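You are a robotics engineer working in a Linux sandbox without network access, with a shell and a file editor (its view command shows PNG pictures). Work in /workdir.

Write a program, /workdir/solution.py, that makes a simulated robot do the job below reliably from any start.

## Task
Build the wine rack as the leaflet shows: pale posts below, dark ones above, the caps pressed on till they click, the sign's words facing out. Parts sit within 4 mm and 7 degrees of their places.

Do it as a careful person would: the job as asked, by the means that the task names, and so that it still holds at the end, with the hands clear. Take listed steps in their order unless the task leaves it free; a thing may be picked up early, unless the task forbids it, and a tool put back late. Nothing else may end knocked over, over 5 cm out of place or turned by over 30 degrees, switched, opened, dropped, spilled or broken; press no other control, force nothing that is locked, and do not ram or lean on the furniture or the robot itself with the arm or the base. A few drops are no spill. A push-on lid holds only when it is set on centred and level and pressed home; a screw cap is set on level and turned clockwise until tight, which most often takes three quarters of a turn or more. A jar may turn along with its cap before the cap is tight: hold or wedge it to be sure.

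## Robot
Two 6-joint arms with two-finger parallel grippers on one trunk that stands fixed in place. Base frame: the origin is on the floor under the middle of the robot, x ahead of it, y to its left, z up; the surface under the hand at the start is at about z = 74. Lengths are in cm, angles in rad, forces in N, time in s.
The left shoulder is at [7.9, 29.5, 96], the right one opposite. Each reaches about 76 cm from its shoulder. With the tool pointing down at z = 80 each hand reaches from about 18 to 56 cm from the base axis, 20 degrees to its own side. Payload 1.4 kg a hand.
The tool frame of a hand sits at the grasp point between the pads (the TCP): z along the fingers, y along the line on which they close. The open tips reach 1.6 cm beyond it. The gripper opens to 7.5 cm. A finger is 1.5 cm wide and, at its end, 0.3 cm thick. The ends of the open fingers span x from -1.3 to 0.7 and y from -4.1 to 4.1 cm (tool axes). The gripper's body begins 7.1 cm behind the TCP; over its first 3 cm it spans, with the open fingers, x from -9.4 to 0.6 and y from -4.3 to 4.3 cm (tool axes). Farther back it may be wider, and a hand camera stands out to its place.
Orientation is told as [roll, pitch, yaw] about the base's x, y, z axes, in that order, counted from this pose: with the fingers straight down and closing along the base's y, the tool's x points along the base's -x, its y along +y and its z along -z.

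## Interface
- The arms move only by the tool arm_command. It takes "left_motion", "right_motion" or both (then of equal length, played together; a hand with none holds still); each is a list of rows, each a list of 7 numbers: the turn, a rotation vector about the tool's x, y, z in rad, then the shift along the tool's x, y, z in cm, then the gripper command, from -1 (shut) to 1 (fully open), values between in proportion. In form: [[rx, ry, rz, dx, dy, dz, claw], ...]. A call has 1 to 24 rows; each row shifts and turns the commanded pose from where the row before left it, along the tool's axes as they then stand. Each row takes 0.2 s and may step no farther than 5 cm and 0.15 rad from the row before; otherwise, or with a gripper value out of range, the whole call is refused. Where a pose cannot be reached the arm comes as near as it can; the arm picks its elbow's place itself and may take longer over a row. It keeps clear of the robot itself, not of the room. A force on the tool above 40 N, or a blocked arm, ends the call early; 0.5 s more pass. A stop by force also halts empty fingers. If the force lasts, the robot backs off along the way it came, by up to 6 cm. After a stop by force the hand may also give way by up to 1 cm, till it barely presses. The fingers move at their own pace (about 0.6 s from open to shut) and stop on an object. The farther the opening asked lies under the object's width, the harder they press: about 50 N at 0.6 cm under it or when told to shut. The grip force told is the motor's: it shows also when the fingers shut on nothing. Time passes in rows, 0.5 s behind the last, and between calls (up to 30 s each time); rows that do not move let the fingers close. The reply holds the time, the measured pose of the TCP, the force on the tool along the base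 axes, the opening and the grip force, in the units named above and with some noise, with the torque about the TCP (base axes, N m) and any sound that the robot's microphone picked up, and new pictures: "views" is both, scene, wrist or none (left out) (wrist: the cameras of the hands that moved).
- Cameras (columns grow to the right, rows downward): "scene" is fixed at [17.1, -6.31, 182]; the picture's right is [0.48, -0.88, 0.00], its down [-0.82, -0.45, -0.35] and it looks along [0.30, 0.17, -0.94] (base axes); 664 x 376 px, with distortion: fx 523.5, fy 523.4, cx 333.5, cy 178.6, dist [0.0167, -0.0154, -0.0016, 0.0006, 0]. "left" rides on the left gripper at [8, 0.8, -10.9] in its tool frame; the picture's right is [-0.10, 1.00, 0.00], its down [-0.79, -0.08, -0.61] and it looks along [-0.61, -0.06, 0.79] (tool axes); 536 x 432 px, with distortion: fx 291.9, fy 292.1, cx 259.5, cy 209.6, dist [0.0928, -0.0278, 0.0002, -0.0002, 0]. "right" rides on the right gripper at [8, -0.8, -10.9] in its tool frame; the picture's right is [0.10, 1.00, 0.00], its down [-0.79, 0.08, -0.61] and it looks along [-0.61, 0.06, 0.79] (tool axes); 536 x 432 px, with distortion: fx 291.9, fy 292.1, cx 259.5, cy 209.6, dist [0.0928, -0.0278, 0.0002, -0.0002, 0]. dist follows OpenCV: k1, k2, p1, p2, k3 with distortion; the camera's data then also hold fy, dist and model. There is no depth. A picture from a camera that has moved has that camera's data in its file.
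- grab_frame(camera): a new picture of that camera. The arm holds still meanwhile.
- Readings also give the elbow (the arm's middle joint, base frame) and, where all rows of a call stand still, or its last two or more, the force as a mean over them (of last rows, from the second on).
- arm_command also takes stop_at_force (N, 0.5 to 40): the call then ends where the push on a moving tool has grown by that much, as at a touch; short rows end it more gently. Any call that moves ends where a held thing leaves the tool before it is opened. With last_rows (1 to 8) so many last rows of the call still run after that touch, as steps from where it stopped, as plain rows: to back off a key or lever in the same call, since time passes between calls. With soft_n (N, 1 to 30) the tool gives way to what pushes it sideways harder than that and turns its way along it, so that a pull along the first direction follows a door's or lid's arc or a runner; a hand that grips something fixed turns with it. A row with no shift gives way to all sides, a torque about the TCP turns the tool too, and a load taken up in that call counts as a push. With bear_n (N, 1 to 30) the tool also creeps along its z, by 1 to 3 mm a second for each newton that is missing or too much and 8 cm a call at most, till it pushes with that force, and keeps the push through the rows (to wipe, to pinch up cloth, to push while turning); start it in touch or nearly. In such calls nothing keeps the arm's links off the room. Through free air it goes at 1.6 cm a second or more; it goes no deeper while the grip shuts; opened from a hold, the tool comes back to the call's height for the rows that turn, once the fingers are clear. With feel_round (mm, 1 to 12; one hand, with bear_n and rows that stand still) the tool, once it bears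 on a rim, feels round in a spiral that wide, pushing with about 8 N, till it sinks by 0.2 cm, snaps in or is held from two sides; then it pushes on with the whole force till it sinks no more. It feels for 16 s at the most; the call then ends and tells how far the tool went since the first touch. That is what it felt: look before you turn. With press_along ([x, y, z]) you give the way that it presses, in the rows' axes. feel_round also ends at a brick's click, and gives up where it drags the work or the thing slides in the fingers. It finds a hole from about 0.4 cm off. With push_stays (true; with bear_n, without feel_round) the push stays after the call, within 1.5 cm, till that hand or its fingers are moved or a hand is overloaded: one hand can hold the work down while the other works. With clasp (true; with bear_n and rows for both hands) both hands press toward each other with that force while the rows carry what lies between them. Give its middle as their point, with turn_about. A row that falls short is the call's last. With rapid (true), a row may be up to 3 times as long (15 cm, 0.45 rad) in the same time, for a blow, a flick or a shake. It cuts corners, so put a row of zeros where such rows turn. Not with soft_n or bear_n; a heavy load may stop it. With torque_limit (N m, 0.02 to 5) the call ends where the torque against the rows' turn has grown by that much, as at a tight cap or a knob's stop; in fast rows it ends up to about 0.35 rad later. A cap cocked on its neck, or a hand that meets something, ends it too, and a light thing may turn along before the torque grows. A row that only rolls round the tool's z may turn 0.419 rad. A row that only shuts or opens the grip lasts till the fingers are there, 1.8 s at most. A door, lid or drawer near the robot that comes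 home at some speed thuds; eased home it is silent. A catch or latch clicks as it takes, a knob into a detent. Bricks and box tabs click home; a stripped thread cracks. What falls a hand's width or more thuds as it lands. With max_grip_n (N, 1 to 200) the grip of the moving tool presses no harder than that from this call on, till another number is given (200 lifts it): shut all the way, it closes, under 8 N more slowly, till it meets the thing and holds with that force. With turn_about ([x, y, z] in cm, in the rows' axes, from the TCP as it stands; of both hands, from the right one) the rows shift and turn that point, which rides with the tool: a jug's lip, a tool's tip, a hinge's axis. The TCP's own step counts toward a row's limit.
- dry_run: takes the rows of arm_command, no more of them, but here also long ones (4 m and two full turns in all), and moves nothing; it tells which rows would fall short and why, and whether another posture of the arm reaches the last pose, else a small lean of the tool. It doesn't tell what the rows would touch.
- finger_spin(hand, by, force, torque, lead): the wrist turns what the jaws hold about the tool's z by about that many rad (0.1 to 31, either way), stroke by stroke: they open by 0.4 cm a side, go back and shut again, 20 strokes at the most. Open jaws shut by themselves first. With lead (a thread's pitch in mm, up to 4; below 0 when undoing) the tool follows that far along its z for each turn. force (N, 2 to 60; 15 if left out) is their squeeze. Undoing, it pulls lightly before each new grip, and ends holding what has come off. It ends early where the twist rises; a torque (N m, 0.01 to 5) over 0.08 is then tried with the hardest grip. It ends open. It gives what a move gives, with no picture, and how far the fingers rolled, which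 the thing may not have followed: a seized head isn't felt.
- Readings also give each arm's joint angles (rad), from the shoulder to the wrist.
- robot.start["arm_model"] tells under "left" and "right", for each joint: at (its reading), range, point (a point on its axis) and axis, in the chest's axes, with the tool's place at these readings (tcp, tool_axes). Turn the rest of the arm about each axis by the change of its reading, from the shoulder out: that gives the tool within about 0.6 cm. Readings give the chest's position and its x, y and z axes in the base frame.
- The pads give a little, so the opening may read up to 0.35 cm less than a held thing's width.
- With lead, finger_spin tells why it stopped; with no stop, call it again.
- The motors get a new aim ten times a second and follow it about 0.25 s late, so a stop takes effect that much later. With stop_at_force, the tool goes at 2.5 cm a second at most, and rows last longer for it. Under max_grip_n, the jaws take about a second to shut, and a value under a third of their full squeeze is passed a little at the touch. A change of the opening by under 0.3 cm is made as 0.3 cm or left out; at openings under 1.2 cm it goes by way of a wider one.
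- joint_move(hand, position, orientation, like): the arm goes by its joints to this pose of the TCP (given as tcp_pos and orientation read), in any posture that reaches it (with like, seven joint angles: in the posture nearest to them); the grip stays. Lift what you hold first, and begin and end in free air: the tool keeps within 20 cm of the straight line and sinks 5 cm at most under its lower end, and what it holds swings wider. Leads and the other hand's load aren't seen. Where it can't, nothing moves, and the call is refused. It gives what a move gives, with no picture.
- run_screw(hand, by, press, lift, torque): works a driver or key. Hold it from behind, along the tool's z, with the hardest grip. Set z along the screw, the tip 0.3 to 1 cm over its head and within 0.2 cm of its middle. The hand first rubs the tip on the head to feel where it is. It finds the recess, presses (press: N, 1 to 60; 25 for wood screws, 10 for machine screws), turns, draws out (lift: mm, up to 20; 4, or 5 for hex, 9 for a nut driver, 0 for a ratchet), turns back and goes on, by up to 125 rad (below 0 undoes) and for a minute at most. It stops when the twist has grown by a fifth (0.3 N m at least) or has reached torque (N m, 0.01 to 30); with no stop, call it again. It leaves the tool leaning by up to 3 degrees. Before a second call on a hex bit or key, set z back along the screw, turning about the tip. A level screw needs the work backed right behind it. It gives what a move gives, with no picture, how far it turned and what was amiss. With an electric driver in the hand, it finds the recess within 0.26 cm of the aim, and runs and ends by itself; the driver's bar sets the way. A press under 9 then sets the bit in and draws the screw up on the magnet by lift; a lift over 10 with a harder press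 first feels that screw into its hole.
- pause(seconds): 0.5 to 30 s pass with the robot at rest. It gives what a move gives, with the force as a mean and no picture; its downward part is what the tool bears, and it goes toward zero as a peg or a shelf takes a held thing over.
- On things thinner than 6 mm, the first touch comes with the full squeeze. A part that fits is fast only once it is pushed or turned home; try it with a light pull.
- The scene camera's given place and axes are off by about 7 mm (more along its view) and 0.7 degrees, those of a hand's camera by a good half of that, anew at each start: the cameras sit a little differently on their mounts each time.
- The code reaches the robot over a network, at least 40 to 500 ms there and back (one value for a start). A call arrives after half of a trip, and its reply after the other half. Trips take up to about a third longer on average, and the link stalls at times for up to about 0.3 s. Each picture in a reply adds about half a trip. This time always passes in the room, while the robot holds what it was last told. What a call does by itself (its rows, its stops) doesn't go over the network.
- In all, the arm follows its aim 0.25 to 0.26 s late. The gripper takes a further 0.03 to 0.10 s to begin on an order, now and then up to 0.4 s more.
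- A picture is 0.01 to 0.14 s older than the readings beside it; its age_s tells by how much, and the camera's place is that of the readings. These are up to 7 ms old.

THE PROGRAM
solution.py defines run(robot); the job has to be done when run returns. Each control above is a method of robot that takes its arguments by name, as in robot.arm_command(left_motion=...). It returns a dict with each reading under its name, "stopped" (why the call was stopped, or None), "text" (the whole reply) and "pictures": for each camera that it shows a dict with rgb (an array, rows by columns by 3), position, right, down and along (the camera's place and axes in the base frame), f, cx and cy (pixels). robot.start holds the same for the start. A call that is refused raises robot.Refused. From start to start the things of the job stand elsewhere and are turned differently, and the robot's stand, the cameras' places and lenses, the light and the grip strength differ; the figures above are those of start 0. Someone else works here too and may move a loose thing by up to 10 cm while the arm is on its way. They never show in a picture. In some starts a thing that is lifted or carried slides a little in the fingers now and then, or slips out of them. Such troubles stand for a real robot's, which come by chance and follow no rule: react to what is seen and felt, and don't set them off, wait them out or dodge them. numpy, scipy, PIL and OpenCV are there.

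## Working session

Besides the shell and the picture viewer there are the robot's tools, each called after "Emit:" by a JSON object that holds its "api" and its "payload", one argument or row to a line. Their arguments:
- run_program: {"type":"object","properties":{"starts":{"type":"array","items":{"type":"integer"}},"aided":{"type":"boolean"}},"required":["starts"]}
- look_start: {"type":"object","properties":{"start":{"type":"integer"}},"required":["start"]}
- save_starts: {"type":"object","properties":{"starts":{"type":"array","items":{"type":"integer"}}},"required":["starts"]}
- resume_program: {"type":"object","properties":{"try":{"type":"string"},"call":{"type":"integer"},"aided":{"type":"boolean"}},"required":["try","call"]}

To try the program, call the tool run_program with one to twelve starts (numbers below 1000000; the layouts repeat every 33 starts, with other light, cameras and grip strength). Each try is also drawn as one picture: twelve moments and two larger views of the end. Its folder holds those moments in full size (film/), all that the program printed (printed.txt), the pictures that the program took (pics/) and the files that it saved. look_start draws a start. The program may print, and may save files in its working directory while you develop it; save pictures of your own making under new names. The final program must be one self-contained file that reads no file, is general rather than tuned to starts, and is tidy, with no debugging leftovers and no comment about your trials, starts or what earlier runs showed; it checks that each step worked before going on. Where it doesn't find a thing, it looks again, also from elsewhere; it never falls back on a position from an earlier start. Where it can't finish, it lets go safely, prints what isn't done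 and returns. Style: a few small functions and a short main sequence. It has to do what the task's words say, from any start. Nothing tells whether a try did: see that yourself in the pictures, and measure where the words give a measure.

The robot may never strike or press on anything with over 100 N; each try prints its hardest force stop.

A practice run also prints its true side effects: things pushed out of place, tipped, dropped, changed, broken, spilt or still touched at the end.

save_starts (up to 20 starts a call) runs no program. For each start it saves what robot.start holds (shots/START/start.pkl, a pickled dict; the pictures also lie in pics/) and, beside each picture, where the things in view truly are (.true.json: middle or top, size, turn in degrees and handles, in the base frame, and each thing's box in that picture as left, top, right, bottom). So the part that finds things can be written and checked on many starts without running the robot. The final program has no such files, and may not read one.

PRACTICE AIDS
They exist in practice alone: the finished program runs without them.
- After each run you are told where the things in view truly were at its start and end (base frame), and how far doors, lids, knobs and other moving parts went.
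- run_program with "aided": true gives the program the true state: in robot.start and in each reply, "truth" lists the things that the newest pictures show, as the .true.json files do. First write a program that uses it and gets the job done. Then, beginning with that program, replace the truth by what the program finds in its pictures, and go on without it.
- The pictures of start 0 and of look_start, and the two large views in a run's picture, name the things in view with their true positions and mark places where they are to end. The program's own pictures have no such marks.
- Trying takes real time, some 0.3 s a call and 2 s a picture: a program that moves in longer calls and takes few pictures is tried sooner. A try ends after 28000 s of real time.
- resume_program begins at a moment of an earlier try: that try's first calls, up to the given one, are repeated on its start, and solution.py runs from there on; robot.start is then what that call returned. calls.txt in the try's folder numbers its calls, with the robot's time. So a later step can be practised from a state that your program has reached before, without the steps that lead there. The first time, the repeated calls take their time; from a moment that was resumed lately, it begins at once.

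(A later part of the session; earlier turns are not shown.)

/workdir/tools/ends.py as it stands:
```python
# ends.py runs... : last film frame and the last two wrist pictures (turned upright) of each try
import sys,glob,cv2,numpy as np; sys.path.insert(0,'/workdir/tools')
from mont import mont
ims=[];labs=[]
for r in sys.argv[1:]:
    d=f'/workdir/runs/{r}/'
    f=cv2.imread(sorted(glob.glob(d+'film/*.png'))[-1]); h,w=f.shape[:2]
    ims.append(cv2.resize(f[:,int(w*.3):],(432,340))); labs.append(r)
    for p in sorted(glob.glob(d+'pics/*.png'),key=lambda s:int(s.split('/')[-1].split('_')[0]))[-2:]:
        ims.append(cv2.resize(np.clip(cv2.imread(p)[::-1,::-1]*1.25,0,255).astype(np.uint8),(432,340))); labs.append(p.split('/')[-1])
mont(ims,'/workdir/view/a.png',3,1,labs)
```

```bash
cd /workdir; cat src/j_plan.py; cat src/k_skills.py
```

```text
# ---------------------------------------------------------------- choosing grasps and viewpoints

BACK = 4.5  # from how far back the fingers come in
DEPTH = {"rail": DOWEL, "sign": RIM - BOARD, "pale post": DOWEL - RAIL, "dark post": DOWEL - RAIL, "cap": DOWEL - RAIL}
ROLLS = (0, 8, -8, 16, -16, 24, -24, 32, -32)  # by so many degrees a rail turns itself square in the closing fingers


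def grasp(x, height, depth, lean, yaw=0.0, roll=0.0):
    """The tool's pose on a part, the pads meeting it so far beyond the TCP."""
    return pose((x, 0, height), (roll, 0, 0)) @ pointing((0, 0, 0), yaw, np.radians(lean)) @ shift(z=-depth)


class Handling:
    """A way to hold a kind of part: its width there, the grasps with their costs, and the part's symmetry."""

    def __init__(self, width, grasps, symmetry, rolls=(0,), sink=0.0):
        self.width, self.opening, self.room, self.sink = width, width + 1.6, 0.1, sink
        self.grasps, self.costs = (np.array(column) for column in zip(*grasps))
        self.turns = np.array([flat(0, 0, 0, 2 * np.pi * i / symmetry) for i in range(symmetry)])
        self.ways = np.array([turn @ pose((0, 0, 1.4), (a, 0, 0)) @ shift(z=-1.4)
                              for turn in self.turns for a in np.radians(rolls)])
        self.lifts = np.array([shift(z=1.6 * abs(np.sin(a))) for a in np.radians(rolls)] * symmetry)
        self.way_costs = np.tile(np.abs(rolls) / 6, symmetry)

    def tight(self):
        """The same for a narrow place: the fingers barely open, and may brush what is beside them."""
        other = copy.copy(self)
        other.opening, other.room = self.width + 0.7, -0.25
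        return other


POSTS = Handling(2.2, [(grasp(0, 5.6, 0, lean), abs(lean - 30) / 40) for lean in (-25, 15, 30, 40, 50, 58)], 18)
DOWELS = Handling(0.8, [(grasp(0, BOARD + 2.1, 0, lean), abs(lean - 20) / 40) for lean in (0, 20, 35, 48)], 18)
HANDLING = {
    "pale post": POSTS, "dark post": POSTS,
    "cap": Handling(2.2, [(grasp(0, 1.45, 0.8, lean), abs(lean) / 40) for lean in (-22, 0, 15, 28, 38, 45)]
                    + [(grasp(0, 1.95, 0.9, lean), 2.5) for lean in (48, 53)], 18),
    "rail": Handling(2.2, [(grasp(x, 2.0, 0.3, lean), (x != LANDS[0]) + abs(lean - 15) / 40)
                           for x in (0, *LANDS) for lean in (0, 15, 28, 40)], 2, ROLLS),
    "sign": Handling(0.6, [(grasp(x, 3.1, 0.3, lean, yaw), abs(x) / 4 + abs(lean - 15) / 40)
                           for x in (-1.6, 0, 1.6) for lean in (-15, 0, 15, 28, 38) for yaw in (0, np.pi)], 1)}


def across(places, rolls, leans=(-15, 0, 15, 28, 40), depth=0.9):
    """Grasps across a long part at some places (x, height), from the sides that these rolls turn up."""
    return [(grasp(x, height, depth, lean, 0, roll), abs(x) / 8 + abs(lean - 10) / 40)
            for x, height in places for roll in rolls for lean in leans]


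def abreast(*heights):
    """Grasps on a post that lies."""
    return [(grasp(0, height, 0.9, side * lean), abs(lean - 90) / 60)
            for height in heights for side in (-1, 1) for lean in (48, 60, 75, 90, 105, 120, 132)]


SIDES, LYING_POSTS = (QUARTER, -QUARTER), [Handling(2.2, abreast(1.5, 3, 5.6), 18), Handling(0.8, abreast(10.4), 18)]
RIGHTING = Handling(2.2, [(grasp(0, 1.1, 0.9, lean), abs(lean - 4) / 12 - 4) for lean in (-63, -55, -47, 55, 62, 70)], 18)
FALLEN = {  # more ways to hold parts that have fallen over
    "pale post": LYING_POSTS, "dark post": LYING_POSTS,
    "cap": [Handling(2.2, [(grasp(0, 1.1, 0.9, lean), 16 + abs(lean) / 40) for lean in range(-165, 180, 15)], 18), RIGHTING],
    "rail": [Handling(2.2, across([(x, 1.4) for x in (-SCALLOP, 0, SCALLOP, *LANDS)], [np.pi]), 2, ROLLS[:5]),
             Handling(2.8, across([(x, 1.4) for x in LANDS], SIDES), 2, ROLLS[:5]),
             Handling(1.5, across([(x, 0.75) for x in (-SCALLOP, 0, SCALLOP)], SIDES), 2, ROLLS[:5])],
    "sign": [Handling(4.2, across([(x, 2.1) for x in (-2.2, 2.2)], SIDES, (-25, -12, 0, 15, 25), 1.6), 2, sink=0.5)]}


def stances(space, poses, grasps, opening, rise, room=0.1):
    """For each grasp and each pose of a part: what it costs to come in, hold it and raise it, and the joint angles."""
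    arm, T = space.arm, poses @ grasps[:, None]
    q, reached = arm.solve(T)
    costs, held = np.full(reached.shape, np.inf), q[reached]
    if reached.any():
        T = T[reached]
        near, fits = arm.solve(np.array([T, shift(z=rise) @ T, T @ shift(z=-BACK)]), held)
        gaps = space.gaps(*arm.spheres(near, opening))
        fits &= gaps.min(-1) > room
        costs[reached] = np.where(fits, arm.strain(near) + 2 * np.exp(-gaps.clip(0) / 0.8).sum(-1), np.inf).max(0)
    return costs, q


def as_held(rig, arm, poses, rise):
    """For some poses of a hand's load, what it costs to put it there with the grasp that it has, and the joint angles."""
    costs, q = stances(rig.workspace(arm), poses, inv(arm.load.T)[None], arm.gap + 1.6, rise)
    return costs[0], q[0]


class Grips:
    """For each arm and grasp, the best way to hold a part at one place."""

    def __init__(self, rig, part, T, picking, among=None, handling=None):
        self.handling = handling = handling or HANDLING[part.kind]
        self.ways = inv(T) @ handling.lifts @ T @ handling.ways if picking else handling.turns
        found = [stances(rig.workspace(arm, part, among), T @ self.ways, handling.grasps, handling.opening,
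                         3.5 if picking else DEPTH[part.kind] + 1.2, handling.room) for arm in rig.arms]
        costs, self.angles = (np.array(column) for column in zip(*found))
        costs = costs + (handling.way_costs if picking else 0) + handling.costs[:, None] / 2 + rig.whim(costs.shape)
        self.cost, self.best = costs.min(-1), costs.argmin(-1)

    def of(self, choice):
        """The turn of the part's frame and the joint angles for one arm and grasp."""
        return self.ways[self.best[choice]], self.angles[choice][self.best[choice]]


def meeting(rig, giver, part, held, width, wanted):
    """Where the other hand can take over a part that is held so: both arms' joint angles, its turn and the grasp."""
    taker, handling, rng = rig.other(giver), HANDLING[part.kind], np.random.default_rng(rig.troubles)
    g, t = np.indices((len(handling.grasps), len(handling.turns))).reshape(2, -1)
    holds = held @ handling.turns[t] @ handling.grasps[g]
    ours, theirs = hand_spheres(width + 1.6), hand_spheres(handling.opening)
    apart = np.min([(norm(apply(shift(z=away) @ holds @ shift(z=-back), theirs[:, :3])[:, :, None] - ours[:, :3])
                     - theirs[:, 3:] - ours[:, 3]).min((1, 2)) for away, back in ((0, 0), (0, 2), (0, BACK), (3, 0))], 0)
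    extra = wanted[g] + np.where(apart > 0.4, 5 * np.exp(-apart), np.inf)
    side = np.sign(giver.pivots[0, 1])
    draws = rng.uniform([22, -26, 84, -1.9, -0.3, -2], [48, 26, 114, 0.6, 1.8, 2], (5000, 6))
    T = np.array([pointing(p, side * yaw, lean) @ flat(0, 0, 0, spin) for *p, yaw, lean, spin in draws])
    q, reached = giver.solve(T)
    T, q = T[reached & (giver.strain(q) < 2)], q[reached & (giver.strain(q) < 2)]
    options = T[:, None] @ holds
    outward = unit(T[:, None, :3, 3] - taker.pivots[0] - (0, 0, 25))
    awkward = options[..., 2, 0] / 2 - (options[..., :3, 2] * outward).sum(-1) + extra / 6
    awkward += rng.normal(0, 0.25, awkward.shape)
    i, j = np.arange(len(T)).repeat(3), np.argsort(awkward, 1)[:, :3].ravel()
    near, reached = taker.solve(np.array([options[i, j], options[i, j] @ shift(z=-BACK)]))
    costs = np.where(reached, taker.strain(near), np.inf).max(0) + giver.strain(q[i]) + extra[j] + (T[i, 2, 3] - 84) / 15
    kept = np.argsort(costs)[:min(600, np.isfinite(costs).sum())]
    if not len(kept):
        return None
    space, load = Space(None, TRUNK + rig.fixed, [other for other in rig.scene.parts if other is not part]), filling(part.kind)
    (a, a_radii), (b, b_radii) = giver.spheres(q[i[kept]]), taker.spheres(near[:, kept])
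    room = np.min([space.gaps(a, a_radii).min(-1), space.gaps(b, b_radii).min((0, -1)),
                   space.gaps(apply(T[i[kept]] @ held, load[:, :3]), load[:, 3]).min(-1)], 0)
    limbs = (a_radii[:, None] > 3.9) | (b_radii > 3.9)
    between = np.array([(norm(x[:, None] - y) - a_radii[:, None] - b_radii)[limbs].min() for x, y in zip(a, b[0])])
    costs = np.where((room > 2.5) & (between > 5), costs[kept] + 4 * np.exp(-room / 4) + 8 * np.exp(-between / 4), np.inf)
    best = kept[costs.argmin()]
    log("meeting", giver.side, len(T), len(kept), costs.min(), T[i[best], :3, 3], "apart", apart[j[best]], "grasp", g[j[best]])  # dev
    if costs.min() == np.inf:
        return None
    return q[i[best]], near[0, best], handling.turns[t[j[best]]], handling.grasps[g[j[best]]]


def free_spots(rig, part, reserved=(), margin=2.5):
    """Poses on the table at which a part would stand well clear of all else."""
    front, right, left = rig.edges
    yaws = np.radians({"rail": [90, 75, 105, 60, 120, 0], "sign": range(0, 360, 45)}.get(part.kind, [0]))
    spots = np.array([flat(x, y, TABLE, yaw) for x in np.arange(front + 3.5, 56, 1.4 * margin)
                      for y in np.arange(-45, 56, 4) for yaw in yaws])
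    spheres = filling(part.kind)
    points = apply(spots, spheres[:, :3])
    others = [other for other in rig.scene.parts if other is not part] + list(reserved)
    clear = Space(None, rig.fixed[1:], others).gaps(points, spheres[:, 3]).min(-1) > margin
    clear &= Space(None, [], [rig.base, *reserved]).gaps(points, spheres[:, 3]).min(-1) > margin + 3 * (part.kind != "rail")
    inside = (points[..., 0] > front + 3) & (points[..., 1] > right + 5) & (points[..., 1] < left - 3)
    return list(spots[clear & inside.all(1)])


def thinned(spots, toward, count):
    """The spots nearest to a place that are not right beside each other."""
    kept = []
    for spot in sorted(spots, key=lambda T: norm(T[:2, 3] - toward)):
        distances = (norm(spot[:2, 3] - T[:2, 3]) + 8 * abs(wrap(heading(spot) - heading(T))) for T in kept)
        if len(kept) < count and all(distance > 5 for distance in distances):
            kept.append(spot)
    return kept


def viewpoint(rig, arm, points, square_to=None, unlike=()):
    """The cost and the joint angles of a view on these points: steep and unlike some others, or square to a direction."""
    other, middle = rig.other(arm), points.mean(0)
    options = np.array(list(itertools.product(np.radians(np.arange(-150, 151, 15)), np.radians([12, 25, 37, 50, 65, 78]),
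                                              (22, 29, 36, 44, 53), (-0.4, 0, 0.4))))
    T = np.array([flat(*middle, yaw) @ pose(turn=(0, up, 0)) @ shift(-far) @ pose(turn=(0, -up, 0)) @
                  pointing((0, 0, 0), aside, 1.27 - up) @ shift(*-arm.camera.T[:3, 3]) for yaw, up, far, aside in options])
    q, reached = arm.solve(T)
    reached &= np.isfinite(arm.strain(q))
    if not reached.any():
        return np.inf, arm.parked
    q, options, eyes = q[reached], options[reached], T[reached] @ arm.camera.T
    spheres, load = arm.spheres(q, 0.0), [other.load] if other.load else []
    clear = Space(arm, TRUNK, []).gaps(*spheres).min(-1) > 1.5
    clear &= Space(arm, rig.fixed + rig.unknown(), rig.scene.parts).gaps(*spheres).min(-1) > 3.5
    room = Space(arm, [], load, other.coarse(other.q)).gaps(*spheres).min(-1)
    x, y = np.moveaxis(arm.camera.project(eyes, points)[0] - arm.camera.centre, -1, 0)
    shown = (np.abs(x) < 235) & (y > -185) & (y < np.clip(np.abs(x) - 90, -50, 100))
    rays = eyes[:, None, :3, 3] - points
    rays = points[:, None] + rays[:, :, None] * np.linspace(4.5 / norm(rays), 0.9, 16, axis=-1)[..., None]
    sight = Space(arm, [], rig.scene.parts, other.coarse(other.q))
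    shown &= sight.gaps(rays).min(-1) > 0.3
    costs = 6 * (~shown).mean(1) + np.abs(x.mean(1)) / 200 + options[:, 2] / 12 + arm.strain(q) + 0.4 * norm(q - arm.q)
    costs += 1.5 * np.maximum(0, 8 - room) + rig.whim(len(q)) / 2
    if square_to is None:
        costs += 2.5 * np.maximum(0, 0.9 - options[:, 1])
    else:
        costs += 2.5 * np.abs(np.cos(options[:, 0] - square_to)) + 2 * np.abs(options[:, 1] - 0.65)
    for T in unlike:
        costs += 5 * np.exp(-norm(unit(eyes[:, :3, 3] - middle) - unit(T[:3, 3] - middle)) / 0.5)
    costs[~clear | (room < 3)] = np.inf
    log("viewpoint", arm.side, costs.min(), np.degrees(options[costs.argmin(), :2]), options[costs.argmin(), 2], shown[costs.argmin()].mean())  # dev
    return costs.min(), q[costs.argmin()] if costs.min() < np.inf else arm.parked
# ---------------------------------------------------------------- picking up and setting down

IN_HAND = np.array([0.25, 0.02, 0.25, 0.006, 0.04, 0.006])  # doubt about a held part, in the tool's axes
SEATED = np.array([0.05, 0.05, 0.03, 0.003, 0.003, 0.003])


class Seat:
    """Where a part belongs: on one or two of the corners' dowels at a level, or in the slot."""

    def __init__(self, rig, kind, corners=(), level=0):
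        self.rig, self.kind, self.corners, self.level = rig, kind, corners, level
        self.part, self.wanted = None, None

    def __str__(self):
        return f"the {self.kind}" + "".join(f" at {corner}" for corner in self.corners[:1]) + f" of level {self.level + 1}"

    def posts(self):
        return [self.rig.posts.get((corner, self.level - 1)) for corner in self.corners]

    def local(self):
        if not self.corners:
            return shift(0, SLOT, BOARD)
        feet = np.array([apply(post.T, (0, 0, POST)) if post else (*corner, BOARD + self.level * (RAIL + POST))
                         for corner, post in zip(self.corners, self.posts())])
        if self.kind != "rail":
            return shift(*feet[0]) @ shift(z=RAIL)
        return flat(*feet.mean(0), np.arctan2(*(feet[1] - feet[0])[1::-1]))

    def pose(self):
        return self.rig.base.world() @ self.local()

    def holds(self, part, slack=0.42):
        """Whether a part is down in this seat, or no more than so far above it."""
        miss = min((offsets(part, self, self.pose() @ turn) for turn in HANDLING[self.kind].turns), key=lambda m: norm(m).max())
        upright = part.world()[2, 2] > 0.99
        return upright and norm(miss[:, :2]).max() < 0.65 and np.abs(miss[:, 2]).max() < slack

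    def receive(self, part):
        """Enters a part as sitting here."""
        turn = min(HANDLING[self.kind].turns, key=lambda turn: abs(wrap(heading(self.pose() @ turn) - heading(part.world()))))
        part.parent, part.T, part.fallen, self.part = self.rig.base, self.local() @ turn, False, part
        self.rig.scene.doubt(part, SEATED)
        for post in self.posts():
            (post or self.rig.base).under.append(part)
        if "post" in self.kind:
            self.rig.posts[self.corners[0], self.level] = part

    def marks(self):
        """The points of the part, in its own frame, that have to meet the seat."""
        half = {"rail": SPAN, "sign": 3.5}.get(self.kind, 0.0)
        return np.array([(-half, 0, 0), (half, 0, 0)])
< truncated lines 251-346 >
...seat.pose() @ np.array(entry) @ turn, 1)[0].clip(0, 20).sum())

    def hover(aside, within):
        T = seat.pose() @ aside @ over @ turn
        rig.hover(arm, tool_at(arm, T), apply(T, seat.marks()), within)
    hover(shift(z=0.5), 1.0)
    for attempt in range(10):
        angle, rings = (attempt * np.pi, attempt % 5) if part.kind == "sign" else (attempt * 2.4, attempt)
        aside = shift(*0.09 * np.sqrt(rings) * np.array([np.sin(angle), np.cos(angle)]))
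        for _ in range(3):
            before = offsets(part, seat, seat.pose() @ turn)
            rig.scene.loosen(arm.grip, 0.4 * IN_HAND)
            tally = rig.look(*rig.arms, at=part)
            check_rack(rig, tally)
            log("look: change", offsets(part, seat, seat.pose() @ turn) - before, "share", share(tally, part), "grip", twist(arm.grip.T))  # dev
            change = np.abs(offsets(part, seat, seat.pose() @ turn) - before).max()
            if change > 5:
                raise Trouble(f"the {part.kind} is held otherwise than was thought")
            hover(aside, 0.07)
            if change < 0.12:
                break
        T = seat.pose() @ aside @ caught @ turn
        log("hover", offsets(part, seat, T))  # dev
        rig.glide(arm, tool_at(arm, T), pace=0.4)
        rig.scene.drift(arm, 0.3)
        log("PROBE", part.kind, attempt, offsets(part, seat, T), twist(aside)[:2])  # dev
        if offsets(part, seat, T)[:, 2].max() < 0.5 * (over[2, 3] - caught[2, 3]) - 0.15:
            return rig.glide(arm, *(tool_at(arm, seat.pose() @ step @ turn) for step in onward + [shift(z=-0.1)]), pace=0.6)
    raise Trouble(f"the {part.kind} does not go on")


def press_home(rig, arm):
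    """Presses a cap on, harder each time, and tells whether it has clicked; other parts only get a touch."""
    for force in (18, 25, 33) if arm.load.kind == "cap" else (3,):
        rig.press(arm, force)
        log("push", force, arm.force, rig.sounds)  # dev
        if arm.load.kind == "cap" and ("snap" in rig.sounds or "click" in rig.sounds):
            return True
    return False


def put_on(rig, arm, seat, turn, q):
    part, depth, watcher = arm.load, DEPTH[arm.load.kind], rig.other(arm)
    for post in seat.posts():
        (post or rig.base).under.append(part)
    over, reached = arm.solve(np.array([tool_at(arm, shift(z=depth + z) @ seat.pose() @ turn) for z in (2.2, 1.7, 1.2)]), q)
    rig.move(arm, over[np.argmax(reached & np.isfinite(arm.strain(over)) | [False, False, True])])
    rig.move(watcher, viewpoint(rig, watcher, apply(shift(z=depth) @ seat.pose(), seat.marks()), heading(arm.world()))[1], 0.0)
    for _ in range(3):
        rig.sounds = ""
        catch(rig, arm, seat, turn)
        clicked = press_home(rig, arm)
        rig.scene.loosen(arm.grip, IN_HAND)
        rig.scene.drift(arm, 1.0)
        rig.look(*rig.arms, at=part)
        miss = offsets(part, seat, seat.pose() @ turn)
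        log("SEATED?", miss, "share", share(rig.tally, part), "click" * clicked, "grip", twist(arm.grip.T))  # dev
        if clicked or part.kind != "cap" and seat.holds(part):
            seat.receive(part)
            return let_go(rig, arm)
        if part.kind != "cap" and seat.holds(part, 0.6 * depth):
            set_down(rig, part, part.world(), 0.1)
            rig.scene.loosen(part, [0, 0, 0.6, 0, 0.04 * (part.kind == "rail"), 0])
            let_go(rig, arm)
            return check(rig, part, *rig.arms)
        rig.withdraw(arm, up=max(0.5, depth + 0.8 - miss[:, 2].min()))
    raise Trouble(f"the {part.kind} does not go on")


def put_down(rig, arm, T, q):
    """Lowers the load onto the table, to this pose."""
    part = arm.load
    rig.move(arm, arm.solve(tool_at(arm, shift(z=3) @ T), q)[0])
    rig.look(arm, at=part)
    rig.hover(arm, tool_at(arm, shift(z=0.8) @ T), T[None, :3, 3], 0.3)
    rig.glide(arm, tool_at(arm, shift(z=-0.3) @ T), pace=0.5)
    set_down(rig, part, flat(*part.world()[:2, 3], T[2, 3], heading(part.world())) if T[2, 2] > 0.999 else T, 0.3)
    let_go(rig, arm)


def carry(rig, part, goal, taking, leaving):
    """Takes a part to a seat or a spot with the best arm and grasp."""
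    costs = taking.cost + leaving.cost
    choice = np.unravel_index(costs.argmin(), costs.shape)
    arm, (way, q_take), (turn, q_leave) = rig.arms[choice[0]], taking.of(choice), leaving.of(choice)
    log("CARRY", part.kind, part.world()[:3, 3], "to", (goal.pose() if isinstance(goal, Seat) else goal)[:3, 3], arm.side, "grasp", choice[1], "way", taking.best[choice], "cost", taking.cost[choice], leaving.cost[choice])  # dev
    make_room(rig, arm, q_take, q_leave)
    pick(rig, arm, part, taking.handling, taking.handling.grasps[choice[1]], way, q_take)
    if isinstance(goal, Seat):
        put_on(rig, arm, goal, turn, q_leave)
    else:
        put_down(rig, arm, goal @ turn, q_leave)
        check(rig, part, arm)


def loose(rig, kind):
    return [part for part in rig.scene.parts if part.kind == kind and part.parent is None]


def stage(rig, part, spots, onward=None, among=None):
    """Carries a part to the best of the first few spots from which it can later be taken on, if there is one."""
    taking, options = Grips(rig, part, part.T, True), []
    for T in spots if np.isfinite(taking.cost).any() else []:
        now = Grips(rig, part, T, False)
        later = Grips(rig, part, T, False, among) if among else now
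        cost = (taking.cost + now.cost).min() + (later.cost + (onward or later).cost).min()
        options += [(cost, T, now)] if np.isfinite(cost) else []
        if len(options) == 4:
            break
    if options:
        _, T, now = min(options, key=lambda option: option[0])
        carry(rig, part, T, taking, now)
    return bool(options)


def lies(part):
    """The poses, from a spot, in which a held part can be put down: upright, so that it tips upright, or lying."""
    options = [pointing((0, 0, 0), 0, lean) @ part.T for lean in np.radians(np.arange(-38, 47, 7))]
    tipping = sorted((T for T in options if T[2, 2] > 0.88 and part.kind == "cap"), key=lambda T: -T[2, 2])
    lying = min(options[1:-1], key=lambda T: abs(T[2, 2]) if part.kind == "cap" else np.ptp(apply(T, part.shape.points)[:, 2]))
    return [np.eye(4)] + [shift(*-apply(T, part.shape.middle)[:2], -apply(T, part.shape.points)[:, 2].min()) @ T
                          for T in tipping[:3] + [lying]]


def set_aside(rig, arm):
    """Puts what a hand holds on a free spot, upright if the grasp allows it, and a cap at least so that it can be righted."""
    part = arm.load
    for margin, lie in itertools.product((2.5, 1.2), lies(part)):
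        spots = thinned(free_spots(rig, part, margin=margin), (34, arm.pivots[0, 1] / 1.5), 40)
        poses = np.array([spot @ turn @ lie for spot in spots for turn in HANDLING[part.kind].turns])
        costs, q = as_held(rig, arm, poses, 3) if spots else (np.inf, None)
        if np.min(costs) == np.inf:
            continue
        best = np.argsort(costs + np.linspace(0, 2, len(costs)))[:min(200, np.isfinite(costs).sum())]
        if part.kind == "cap" and lie[2, 2] < 0.8:
            grasps = np.concatenate([RIGHTING.grasps, flat(0, 0, 0, np.pi) @ RIGHTING.grasps])
            onward = [stances(rig.workspace(hand), poses[best], grasps, RIGHTING.opening + 1, 3.5)[0] for hand in rig.arms]
            best = best[np.argsort(costs[best] + np.min(onward + np.tile(RIGHTING.costs, 2)[:, None], (0, 1), initial=50))]
        log("ASIDE", part.kind, poses[best[0], :2, 3], "tilt", np.degrees(np.arccos(lie[2, 2])), poses[best[0], :3, 2])  # dev
        make_room(rig, arm, q[best[0]])
        put_down(rig, arm, poses[best[0]], q[best[0]])
        return mislay(rig, part)
    raise Trouble(f"there is no room to put the {part.kind} down")


def wishes(rig, part, seat):
    """For each arm, what each grasp is worth to it when it takes a part over."""
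    return np.minimum(Grips(rig, part, seat.pose(), False).cost, 15 + HANDLING[part.kind].costs)


def deliver(rig, arm, seat):
    """Puts the load on its seat; if the grasp does not allow that, it hands the load over or puts it down."""
    part, handling, taker = arm.load, HANDLING[seat.kind], rig.other(arm)
    costs, q = as_held(rig, arm, seat.pose() @ handling.turns, DEPTH[part.kind] + 1.2)
    log("DELIVER", part.kind, arm.side, costs.min())  # dev
    if costs.min() < (5 * (part.kind != "cap") if part.fallen else np.inf):
        make_room(rig, arm, q[costs.argmin()])
        return put_on(rig, arm, seat, handling.turns[costs.argmin()], q[costs.argmin()])
    plan = part.kind != "cap" and meeting(rig, arm, part, arm.grip.T @ part.T, arm.gap,
                                          wishes(rig, part, seat)[rig.arms.index(taker)])
    if not plan:
        return set_aside(rig, arm)
    q_giver, q_taker, turn, G = plan
    park(rig, taker)
    rig.move(arm, q_giver)
    pick(rig, taker, part, handling, G, turn, q_taker)
    part.fallen = False


def salvage(rig, part, seat=None, tight=False):
    """Picks a part up, however it lies, if there is a grasp from which it can be taken on."""
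    options, wanted = [], wishes(rig, part, seat) if part.kind != "cap" else np.zeros((2, 1))
    for handling in [HANDLING[part.kind]] + (FALLEN[part.kind] if part.fallen else []):
        taking = Grips(rig, part, part.T, True, handling=handling.tight() if tight else handling)
        leaving = taking.cost + np.inf if part.kind == "cap" else Grips(rig, part, seat.pose(), False, handling=handling).cost
        costs = taking.cost + np.where(leaving < 5, leaving, 6 + (wanted.min(1)[::-1, None] > 14) * 4)
        options += [(costs[choice], leaving[choice] < 5, taking, choice) for choice in zip(*np.nonzero(costs < np.inf))]
    for _, direct, taking, choice in sorted(options, key=lambda option: option[0])[:8]:
        arm, G, (way, q) = rig.arms[choice[0]], taking.handling.grasps[choice[1]], taking.of(choice)
        if direct or part.kind == "cap" or meeting(rig, arm, part, inv(G), taking.handling.width, wanted[1 - choice[0]]):
            log("SALVAGE", part.kind, arm.side, taking.handling.width, choice[1], _, direct, len(options), "tight" * tight)  # dev
            park(rig, rig.other(arm))
            pick(rig, arm, part, taking.handling, G, way, q)
            return True
    return not tight and salvage(rig, part, seat, True)


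def pushes(rig, part):
    """Ways to push a part along the table: how open the place is that it gets to, and where the push begins and ends."""
    spheres, (front, right, left) = filling(part.kind), rig.edges
    points, radii = apply(part.T, spheres[:, :3]), spheres[:, 3] / 1.2
    others = Space(None, rig.fixed[1:], [other for other in rig.scene.parts if other is not part])
    for angle in np.arange(16) * np.pi / 8:
        way = np.array([np.cos(angle), np.sin(angle), 0])
        swept = points + np.arange(9)[:, None, None] * way
        gaps, (x, y, _) = others.gaps(swept, radii).min(-1), swept.mean(1).T
        inside = (x > min(x[0], front + 5) - 0.1) & (y > min(y[0], right + 7) - 0.1) & (y < max(y[0], left - 7) + 0.1)
        far = np.logical_and.accumulate(inside & (gaps > min(gaps[0], 0) - 0.3)).sum() - 1
        offset = points - points.mean(0)
        rear = (offset @ way + 1.5 * np.abs(np.cross(offset, way)[:, 2])).argmin()
        start = points[rear] - (1.2 * radii[rear] + 1.0) * way
        start[2] = max(start[2] - 0.4, TABLE + 0.45)
        if far > 2 and all(norm(part.T[:3, 3] + far * way - place) > 3 for place in part.pushed_from):
            handy = min(abs(norm(arm.pivots[0, :2] - (x[far], y[far])) - 38) for arm in rig.arms)
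            yield min(gaps[far], 7) + far / 4 - max(handy - 8, 0) / 2, start, start + (far + 1) * way


def nudge(rig, part):
    """Pushes a part that cannot be gripped toward the open with the shut fingertips, if that can be done."""
    tips = np.array([pointing((0, 0, 0), *np.radians([yaw, lean])) @ shift(z=-FINGERTIP[2])
                     for yaw in range(-150, 181, 30) for lean in (-25, 0, 22, 42)])
    options = []
    for (gain, start, end), arm in itertools.product(pushes(rig, part), rig.arms):
        costs, q = stances(rig.workspace(arm), shift(*start)[None], tips, 0.0, 1, -0.15)
        onward = np.array([shift(*(start + end) / 2), shift(*end)])
        costs += stances(rig.workspace(arm, part), onward, tips, 0.0, 1, -0.15)[0].max(1, keepdims=True)
        costs = costs[:, 0] / 3 - gain + rig.whim(1)
        options.append((costs.min(), arm, q[costs.argmin(), 0], tips[costs.argmin()], start, end))
    if len(part.pushed_from) > 3 or not any(option[0] < np.inf for option in options):
        return False
    _, arm, q, tip, start, end = min(options, key=lambda option: option[0])
    log("NUDGE", part.kind, arm.side, start, end, _)  # dev
    park(rig, rig.other(arm))
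    rig.move(arm, arm.solve(shift(*start) @ tip @ shift(z=-BACK), q)[0], 0.0)
    close_in(rig, arm, part, inv(part.T) @ shift(*start) @ tip)
    mislay(rig, part)
    part.pushed_from.append(part.T[:3, 3])
    part.T = shift(*(end - start)) @ part.T
    rig.glide(arm, shift(*(end - start)) @ arm.world(), pace=0.5)
    rig.withdraw(arm, back=6.5)
    return True


def fetch(rig, seat):
    """Takes a part straight to its seat, or else into a hand or to a spot from which it can be taken there."""
    parts = sorted(loose(rig, seat.kind), key=lambda part: part.T[0, 3])
    if any(salvage(rig, part, seat) or nudge(rig, part) for part in parts if part.fallen):
        return
    if all(part.fallen for part in parts):
        for part in parts:
            mislay(rig, part)
        raise Trouble(f"no {seat.kind} can be reached")
    parts = [part for part in parts if not part.fallen][:1 if seat.kind == "rail" and rig.troubles < 2 else 6]
    takings = {part: Grips(rig, part, part.T, True) for part in parts}
    leaving = Grips(rig, parts[0], seat.pose(), False)
    part = min(parts, key=lambda part: (takings[part].cost + leaving.cost).min() + 5 * (part is not seat.wanted))
    if np.isfinite(takings[part].cost + leaving.cost).any():
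        return carry(rig, part, seat, takings[part], leaving)
    part = min(parts, key=lambda part: takings[part].cost.min())
    spots = thinned(free_spots(rig, part), (32, (part.T[1, 3] + seat.pose()[1, 3]) / 2), 60)
    if not (stage(rig, part, spots, leaving) or salvage(rig, part, seat) or nudge(rig, part)):
        raise Trouble(f"there is no way to bring the {part.kind} to its seat")


def bring(rig, seat):
    """Takes a part one stage nearer to its seat, and tells whether the seat is filled."""
    holders = [arm for arm in rig.arms if arm.load]
    seated = [part for part in loose(rig, seat.kind) if seat.holds(part) and seat.kind != "cap"]
    if seated:
        seat.receive(seated[0])
    elif holders:
        deliver(rig, holders[0], seat)
    elif not rig.arranged and not rig.base.under:
        arrange(rig)
    elif not seat.part:
        fetch(rig, seat)
    return seat.part is not None
```

```bash
cd /workdir; cp final_034.py solution.py; python3 tools/ends.py 036_start109 036_start110 036_start111; ls runs | tail -20; sed -n 40,150p src/k_skills.py; cat tools/t41.py; cat tools/t42.py
```

```text
032_start91
032_start92
033_start93
033_start95
033_start96
033_start98
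034_start100
034_start101
034_start102
034_start103
035_start104
035_start105
035_start106
035_start107
036_start109
036_start110
036_start111
036_start112
037_start110
037_start112
        turn = min(HANDLING[self.kind].turns, key=lambda turn: abs(wrap(heading(self.pose() @ turn) - heading(part.world()))))
        part.parent, part.T, part.fallen, self.part = self.rig.base, self.local() @ turn, False, part
        self.rig.scene.doubt(part, SEATED)
        for post in self.posts():
            (post or self.rig.base).under.append(part)
        if "post" in self.kind:
            self.rig.posts[self.corners[0], self.level] = part

    def marks(self):
        """The points of the part, in its own frame, that have to meet the seat."""
        half = {"rail": SPAN, "sign": 3.5}.get(self.kind, 0.0)
        return np.array([(-half, 0, 0), (half, 0, 0)])

    def entry(self, end):
        """The part's poses, from its seat, right over it, just caught, and on the way in."""
        depth = DEPTH[self.kind]
        if self.kind != "sign":
            return [shift(z=depth + 0.4), shift(z=depth - 1.35)]
        # the slot has no lead-in: one corner goes first, and then along the slot to its end
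        corner = [(2.7, 0.35, 0.17), (2.7, -1.05, 0.17), *[(4.1, -1.0, 0.17)] * 3, (4.1, -1.05, 0.12), (3.9, -1.15, 0)]
        return [shift(end * x, 0, depth + z) @ pose(turn=(0, end * tilt, 0)) @ shift(-end * 3.5) for x, z, tilt in corner]


def park(rig, arm):
    rig.move(arm, arm.parked, 0.0)


def make_room(rig, arm, *stops):
    """Parks the other arm if it is near the way through these joint angles."""
    other, way = rig.other(arm), np.vstack([np.linspace(a, b, 6) for a, b in zip((arm.q, *stops), stops)])
    if Space(arm, [], [], other.coarse(other.q)).gaps(*arm.spheres(way[1:])).min() < 6:
        park(rig, other)


def check(rig, part, *arms):
    """Looks at a part anew, and makes sure that it is where it is thought to be."""
    rig.scene.shake(part, 0.3)
    if not is_seen(share(rig.look(*arms, at=part), part), part.kind) and part.parent is None:
        mislay(rig, part)
        raise Trouble(f"the {part.kind} is not where it was")


def check_rack(rig, tally):
    """Makes sure that some pictures have shown the rack where it is thought to be."""
    expected, hits = counts(tally, rig.base)
    if expected > 120 and hits < 0.27 * expected:
        mislay(rig, rig.base)
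        raise Trouble("the rack is not where it was")


def close_in(rig, arm, part, hold):
    """Takes a close look at a part and brings the open fingers to this pose on it."""
    for _ in range(3):
        check(rig, part, *(rig.arms if part.parent else [arm]))
        T = part.world() @ hold
        if norm(twist(inv(T) @ arm.world())[:2]) < 1.3:
            break
        rig.glide(arm, T @ shift(z=-BACK), learn=0.7)
    for _ in range(3):
        rig.glide(arm, T @ shift(z=-BACK + 0.5), T @ shift(z=-BACK + 1.3), learn=0.9)
        if abs((inv(T) @ arm.world())[1, 3]) < 0.45:
            break
    rig.glide(arm, T)
    if norm(T[:3, 3] - arm.world()[:3, 3]) > 1.3:
        raise Trouble(f"the fingers do not get around the {part.kind}")


def pick(rig, arm, part, handling, G, way, q):
    """Takes a part up, from where it lies or from the other hand."""
    other = rig.other(arm)
    rig.move(arm, arm.solve(part.world() @ way @ G @ shift(z=-BACK), q)[0], handling.opening)
    close_in(rig, arm, part, way @ G @ shift(z=handling.sink))
    rig.set_fingers(0.0, arm)
    log("gripped", part.kind, arm.gap, twist(inv(part.world() @ way @ G) @ arm.world()))  # dev
    if abs(arm.gap - handling.width + 0.1) > 0.35:
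        if other.load is not part:
            mislay(rig, part)
        raise Trouble(f"the grip on the {part.kind} failed")
    arm.load, arm.grip.T, part.parent, part.T = part, np.eye(4), arm.grip, inv(G)
    rig.scene.doubt(arm.grip, IN_HAND)
    rig.scene.doubt(part, np.zeros(6))
    if other.load is part:
        return let_go(rig, other)
    rig.glide(arm, shift(z=3.5) @ arm.world(), learn=0.7)
    rig.lift_clear(arm)


def tool_at(arm, T):
    """The tool's pose that holds its load at this pose."""
    return T @ inv(arm.grip.T @ arm.load.T)


def offsets(part, seat, T):
    """By how much the part's marks miss those of a part at this pose."""
    return apply(part.world(), seat.marks()) - apply(T, seat.marks())


def let_go(rig, arm):
    arm.load = None
    rig.set_fingers(min(7.5, arm.gap + 1.7), arm)
    rig.withdraw(arm, back=6.5)


def catch(rig, arm, seat, turn):
    """Lines the load up over its seat by the pictures of both hands, and tries till it goes a little way on."""
    part = arm.load
    over, caught, *onward = min(map(seat.entry, (-1, 1)), key=lambda entry: as_held(
        rig, arm, seat.pose() @ np.array(entry) @ turn, 1)[0].clip(0, 20).sum())

    def hover(aside, within):
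        T = seat.pose() @ aside @ over @ turn
# a rail lying on the right side of the table: can it be brought to each seat?
import sys; sys.path.insert(0,'/workdir/tools')
from fake import *
import lib
def lg(*a):
    if a[0] in('SALVAGE','DELIVER','meeting','ASIDE','NUDGE','TROUBLE','CARRY'): print('  ',*[f'{x:.1f}' if isinstance(x,float) else x for x in a])
    if a[0]=='SALVAGE': rig.width=a[3]
    if a[0] in('DELIVER','CARRY'): rig.width=HANDLING[a[1]].width
lib.log=lg; lib.FRICTION*=0; lib.STIFFNESS*=1e6
def scene(s,upto,B=None):
    global rig
    rig=make(s); rig.steps=leaflet(rig); rig.arranged=True
    if B is not None: rig.base.T=B
    for a in rig.arms: a.q=a.aim=a.parked
    for seat in sum(rig.steps,[])[:upto]:
        p=sorted(loose(rig,seat.kind),key=lambda p:p.T[0,3])[0]; seat.receive(p)
    return rig
if __name__=='__main__':
  for upto,T in ((14,flat(34.6,-34.3,74,np.radians(-19))),(14,flat(35,-39,74,0)),(7,flat(35,-39,74,0))):
    rig=scene(13,upto); seat=sum(rig.steps,[])[upto]; print(upto,seat,rig.edges,seat.pose()[:3,3])
    for p in loose(rig,'rail')[1:]: rig.scene.parts.remove(p)
    part=loose(rig,'rail')[0]; part.T=T
    print(' take',Grips(rig,part,part.T,True).cost,'leave',Grips(rig,part,seat.pose(),False).cost,sep='\n')
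    t=time.time()
    try: persist(rig,bring,seat); print('ok')
    except Trouble as e: print('FAILED',e)
    print('%.0fs'%(time.time()-t))
from lib import *
h=HANDLING['rail']; np.set_printoptions(precision=1,linewidth=200)
g,t=np.indices((len(h.grasps),len(h.turns))).reshape(2,-1)
for x,lean in itertools.product((-12.4,-8.4,8.4,12.4),(-15,0,15,28,40)):
    G=grasp(x,2.0,.3,lean)
    holds=inv(G)@h.turns[t]@h.grasps[g]; ours,theirs=hand_spheres(3.8),hand_spheres(h.opening)
    apart=np.min([(norm(apply(shift(z=away)@holds@shift(z=-back),theirs[:,:3])[:,:,None]-ours[:,:3])-theirs[:,3:]-ours[:,3]).min((1,2)) for away,back in ((0,0),(0,2),(0,BACK),(3,0))],0)
    print(x,lean,''.join('#' if a>1.5 else '+' if a>.4 else '.' for a in apart[t==0]),''.join('#' if a>1.5 else '+' if a>.4 else '.' for a in apart[t==1]))
```

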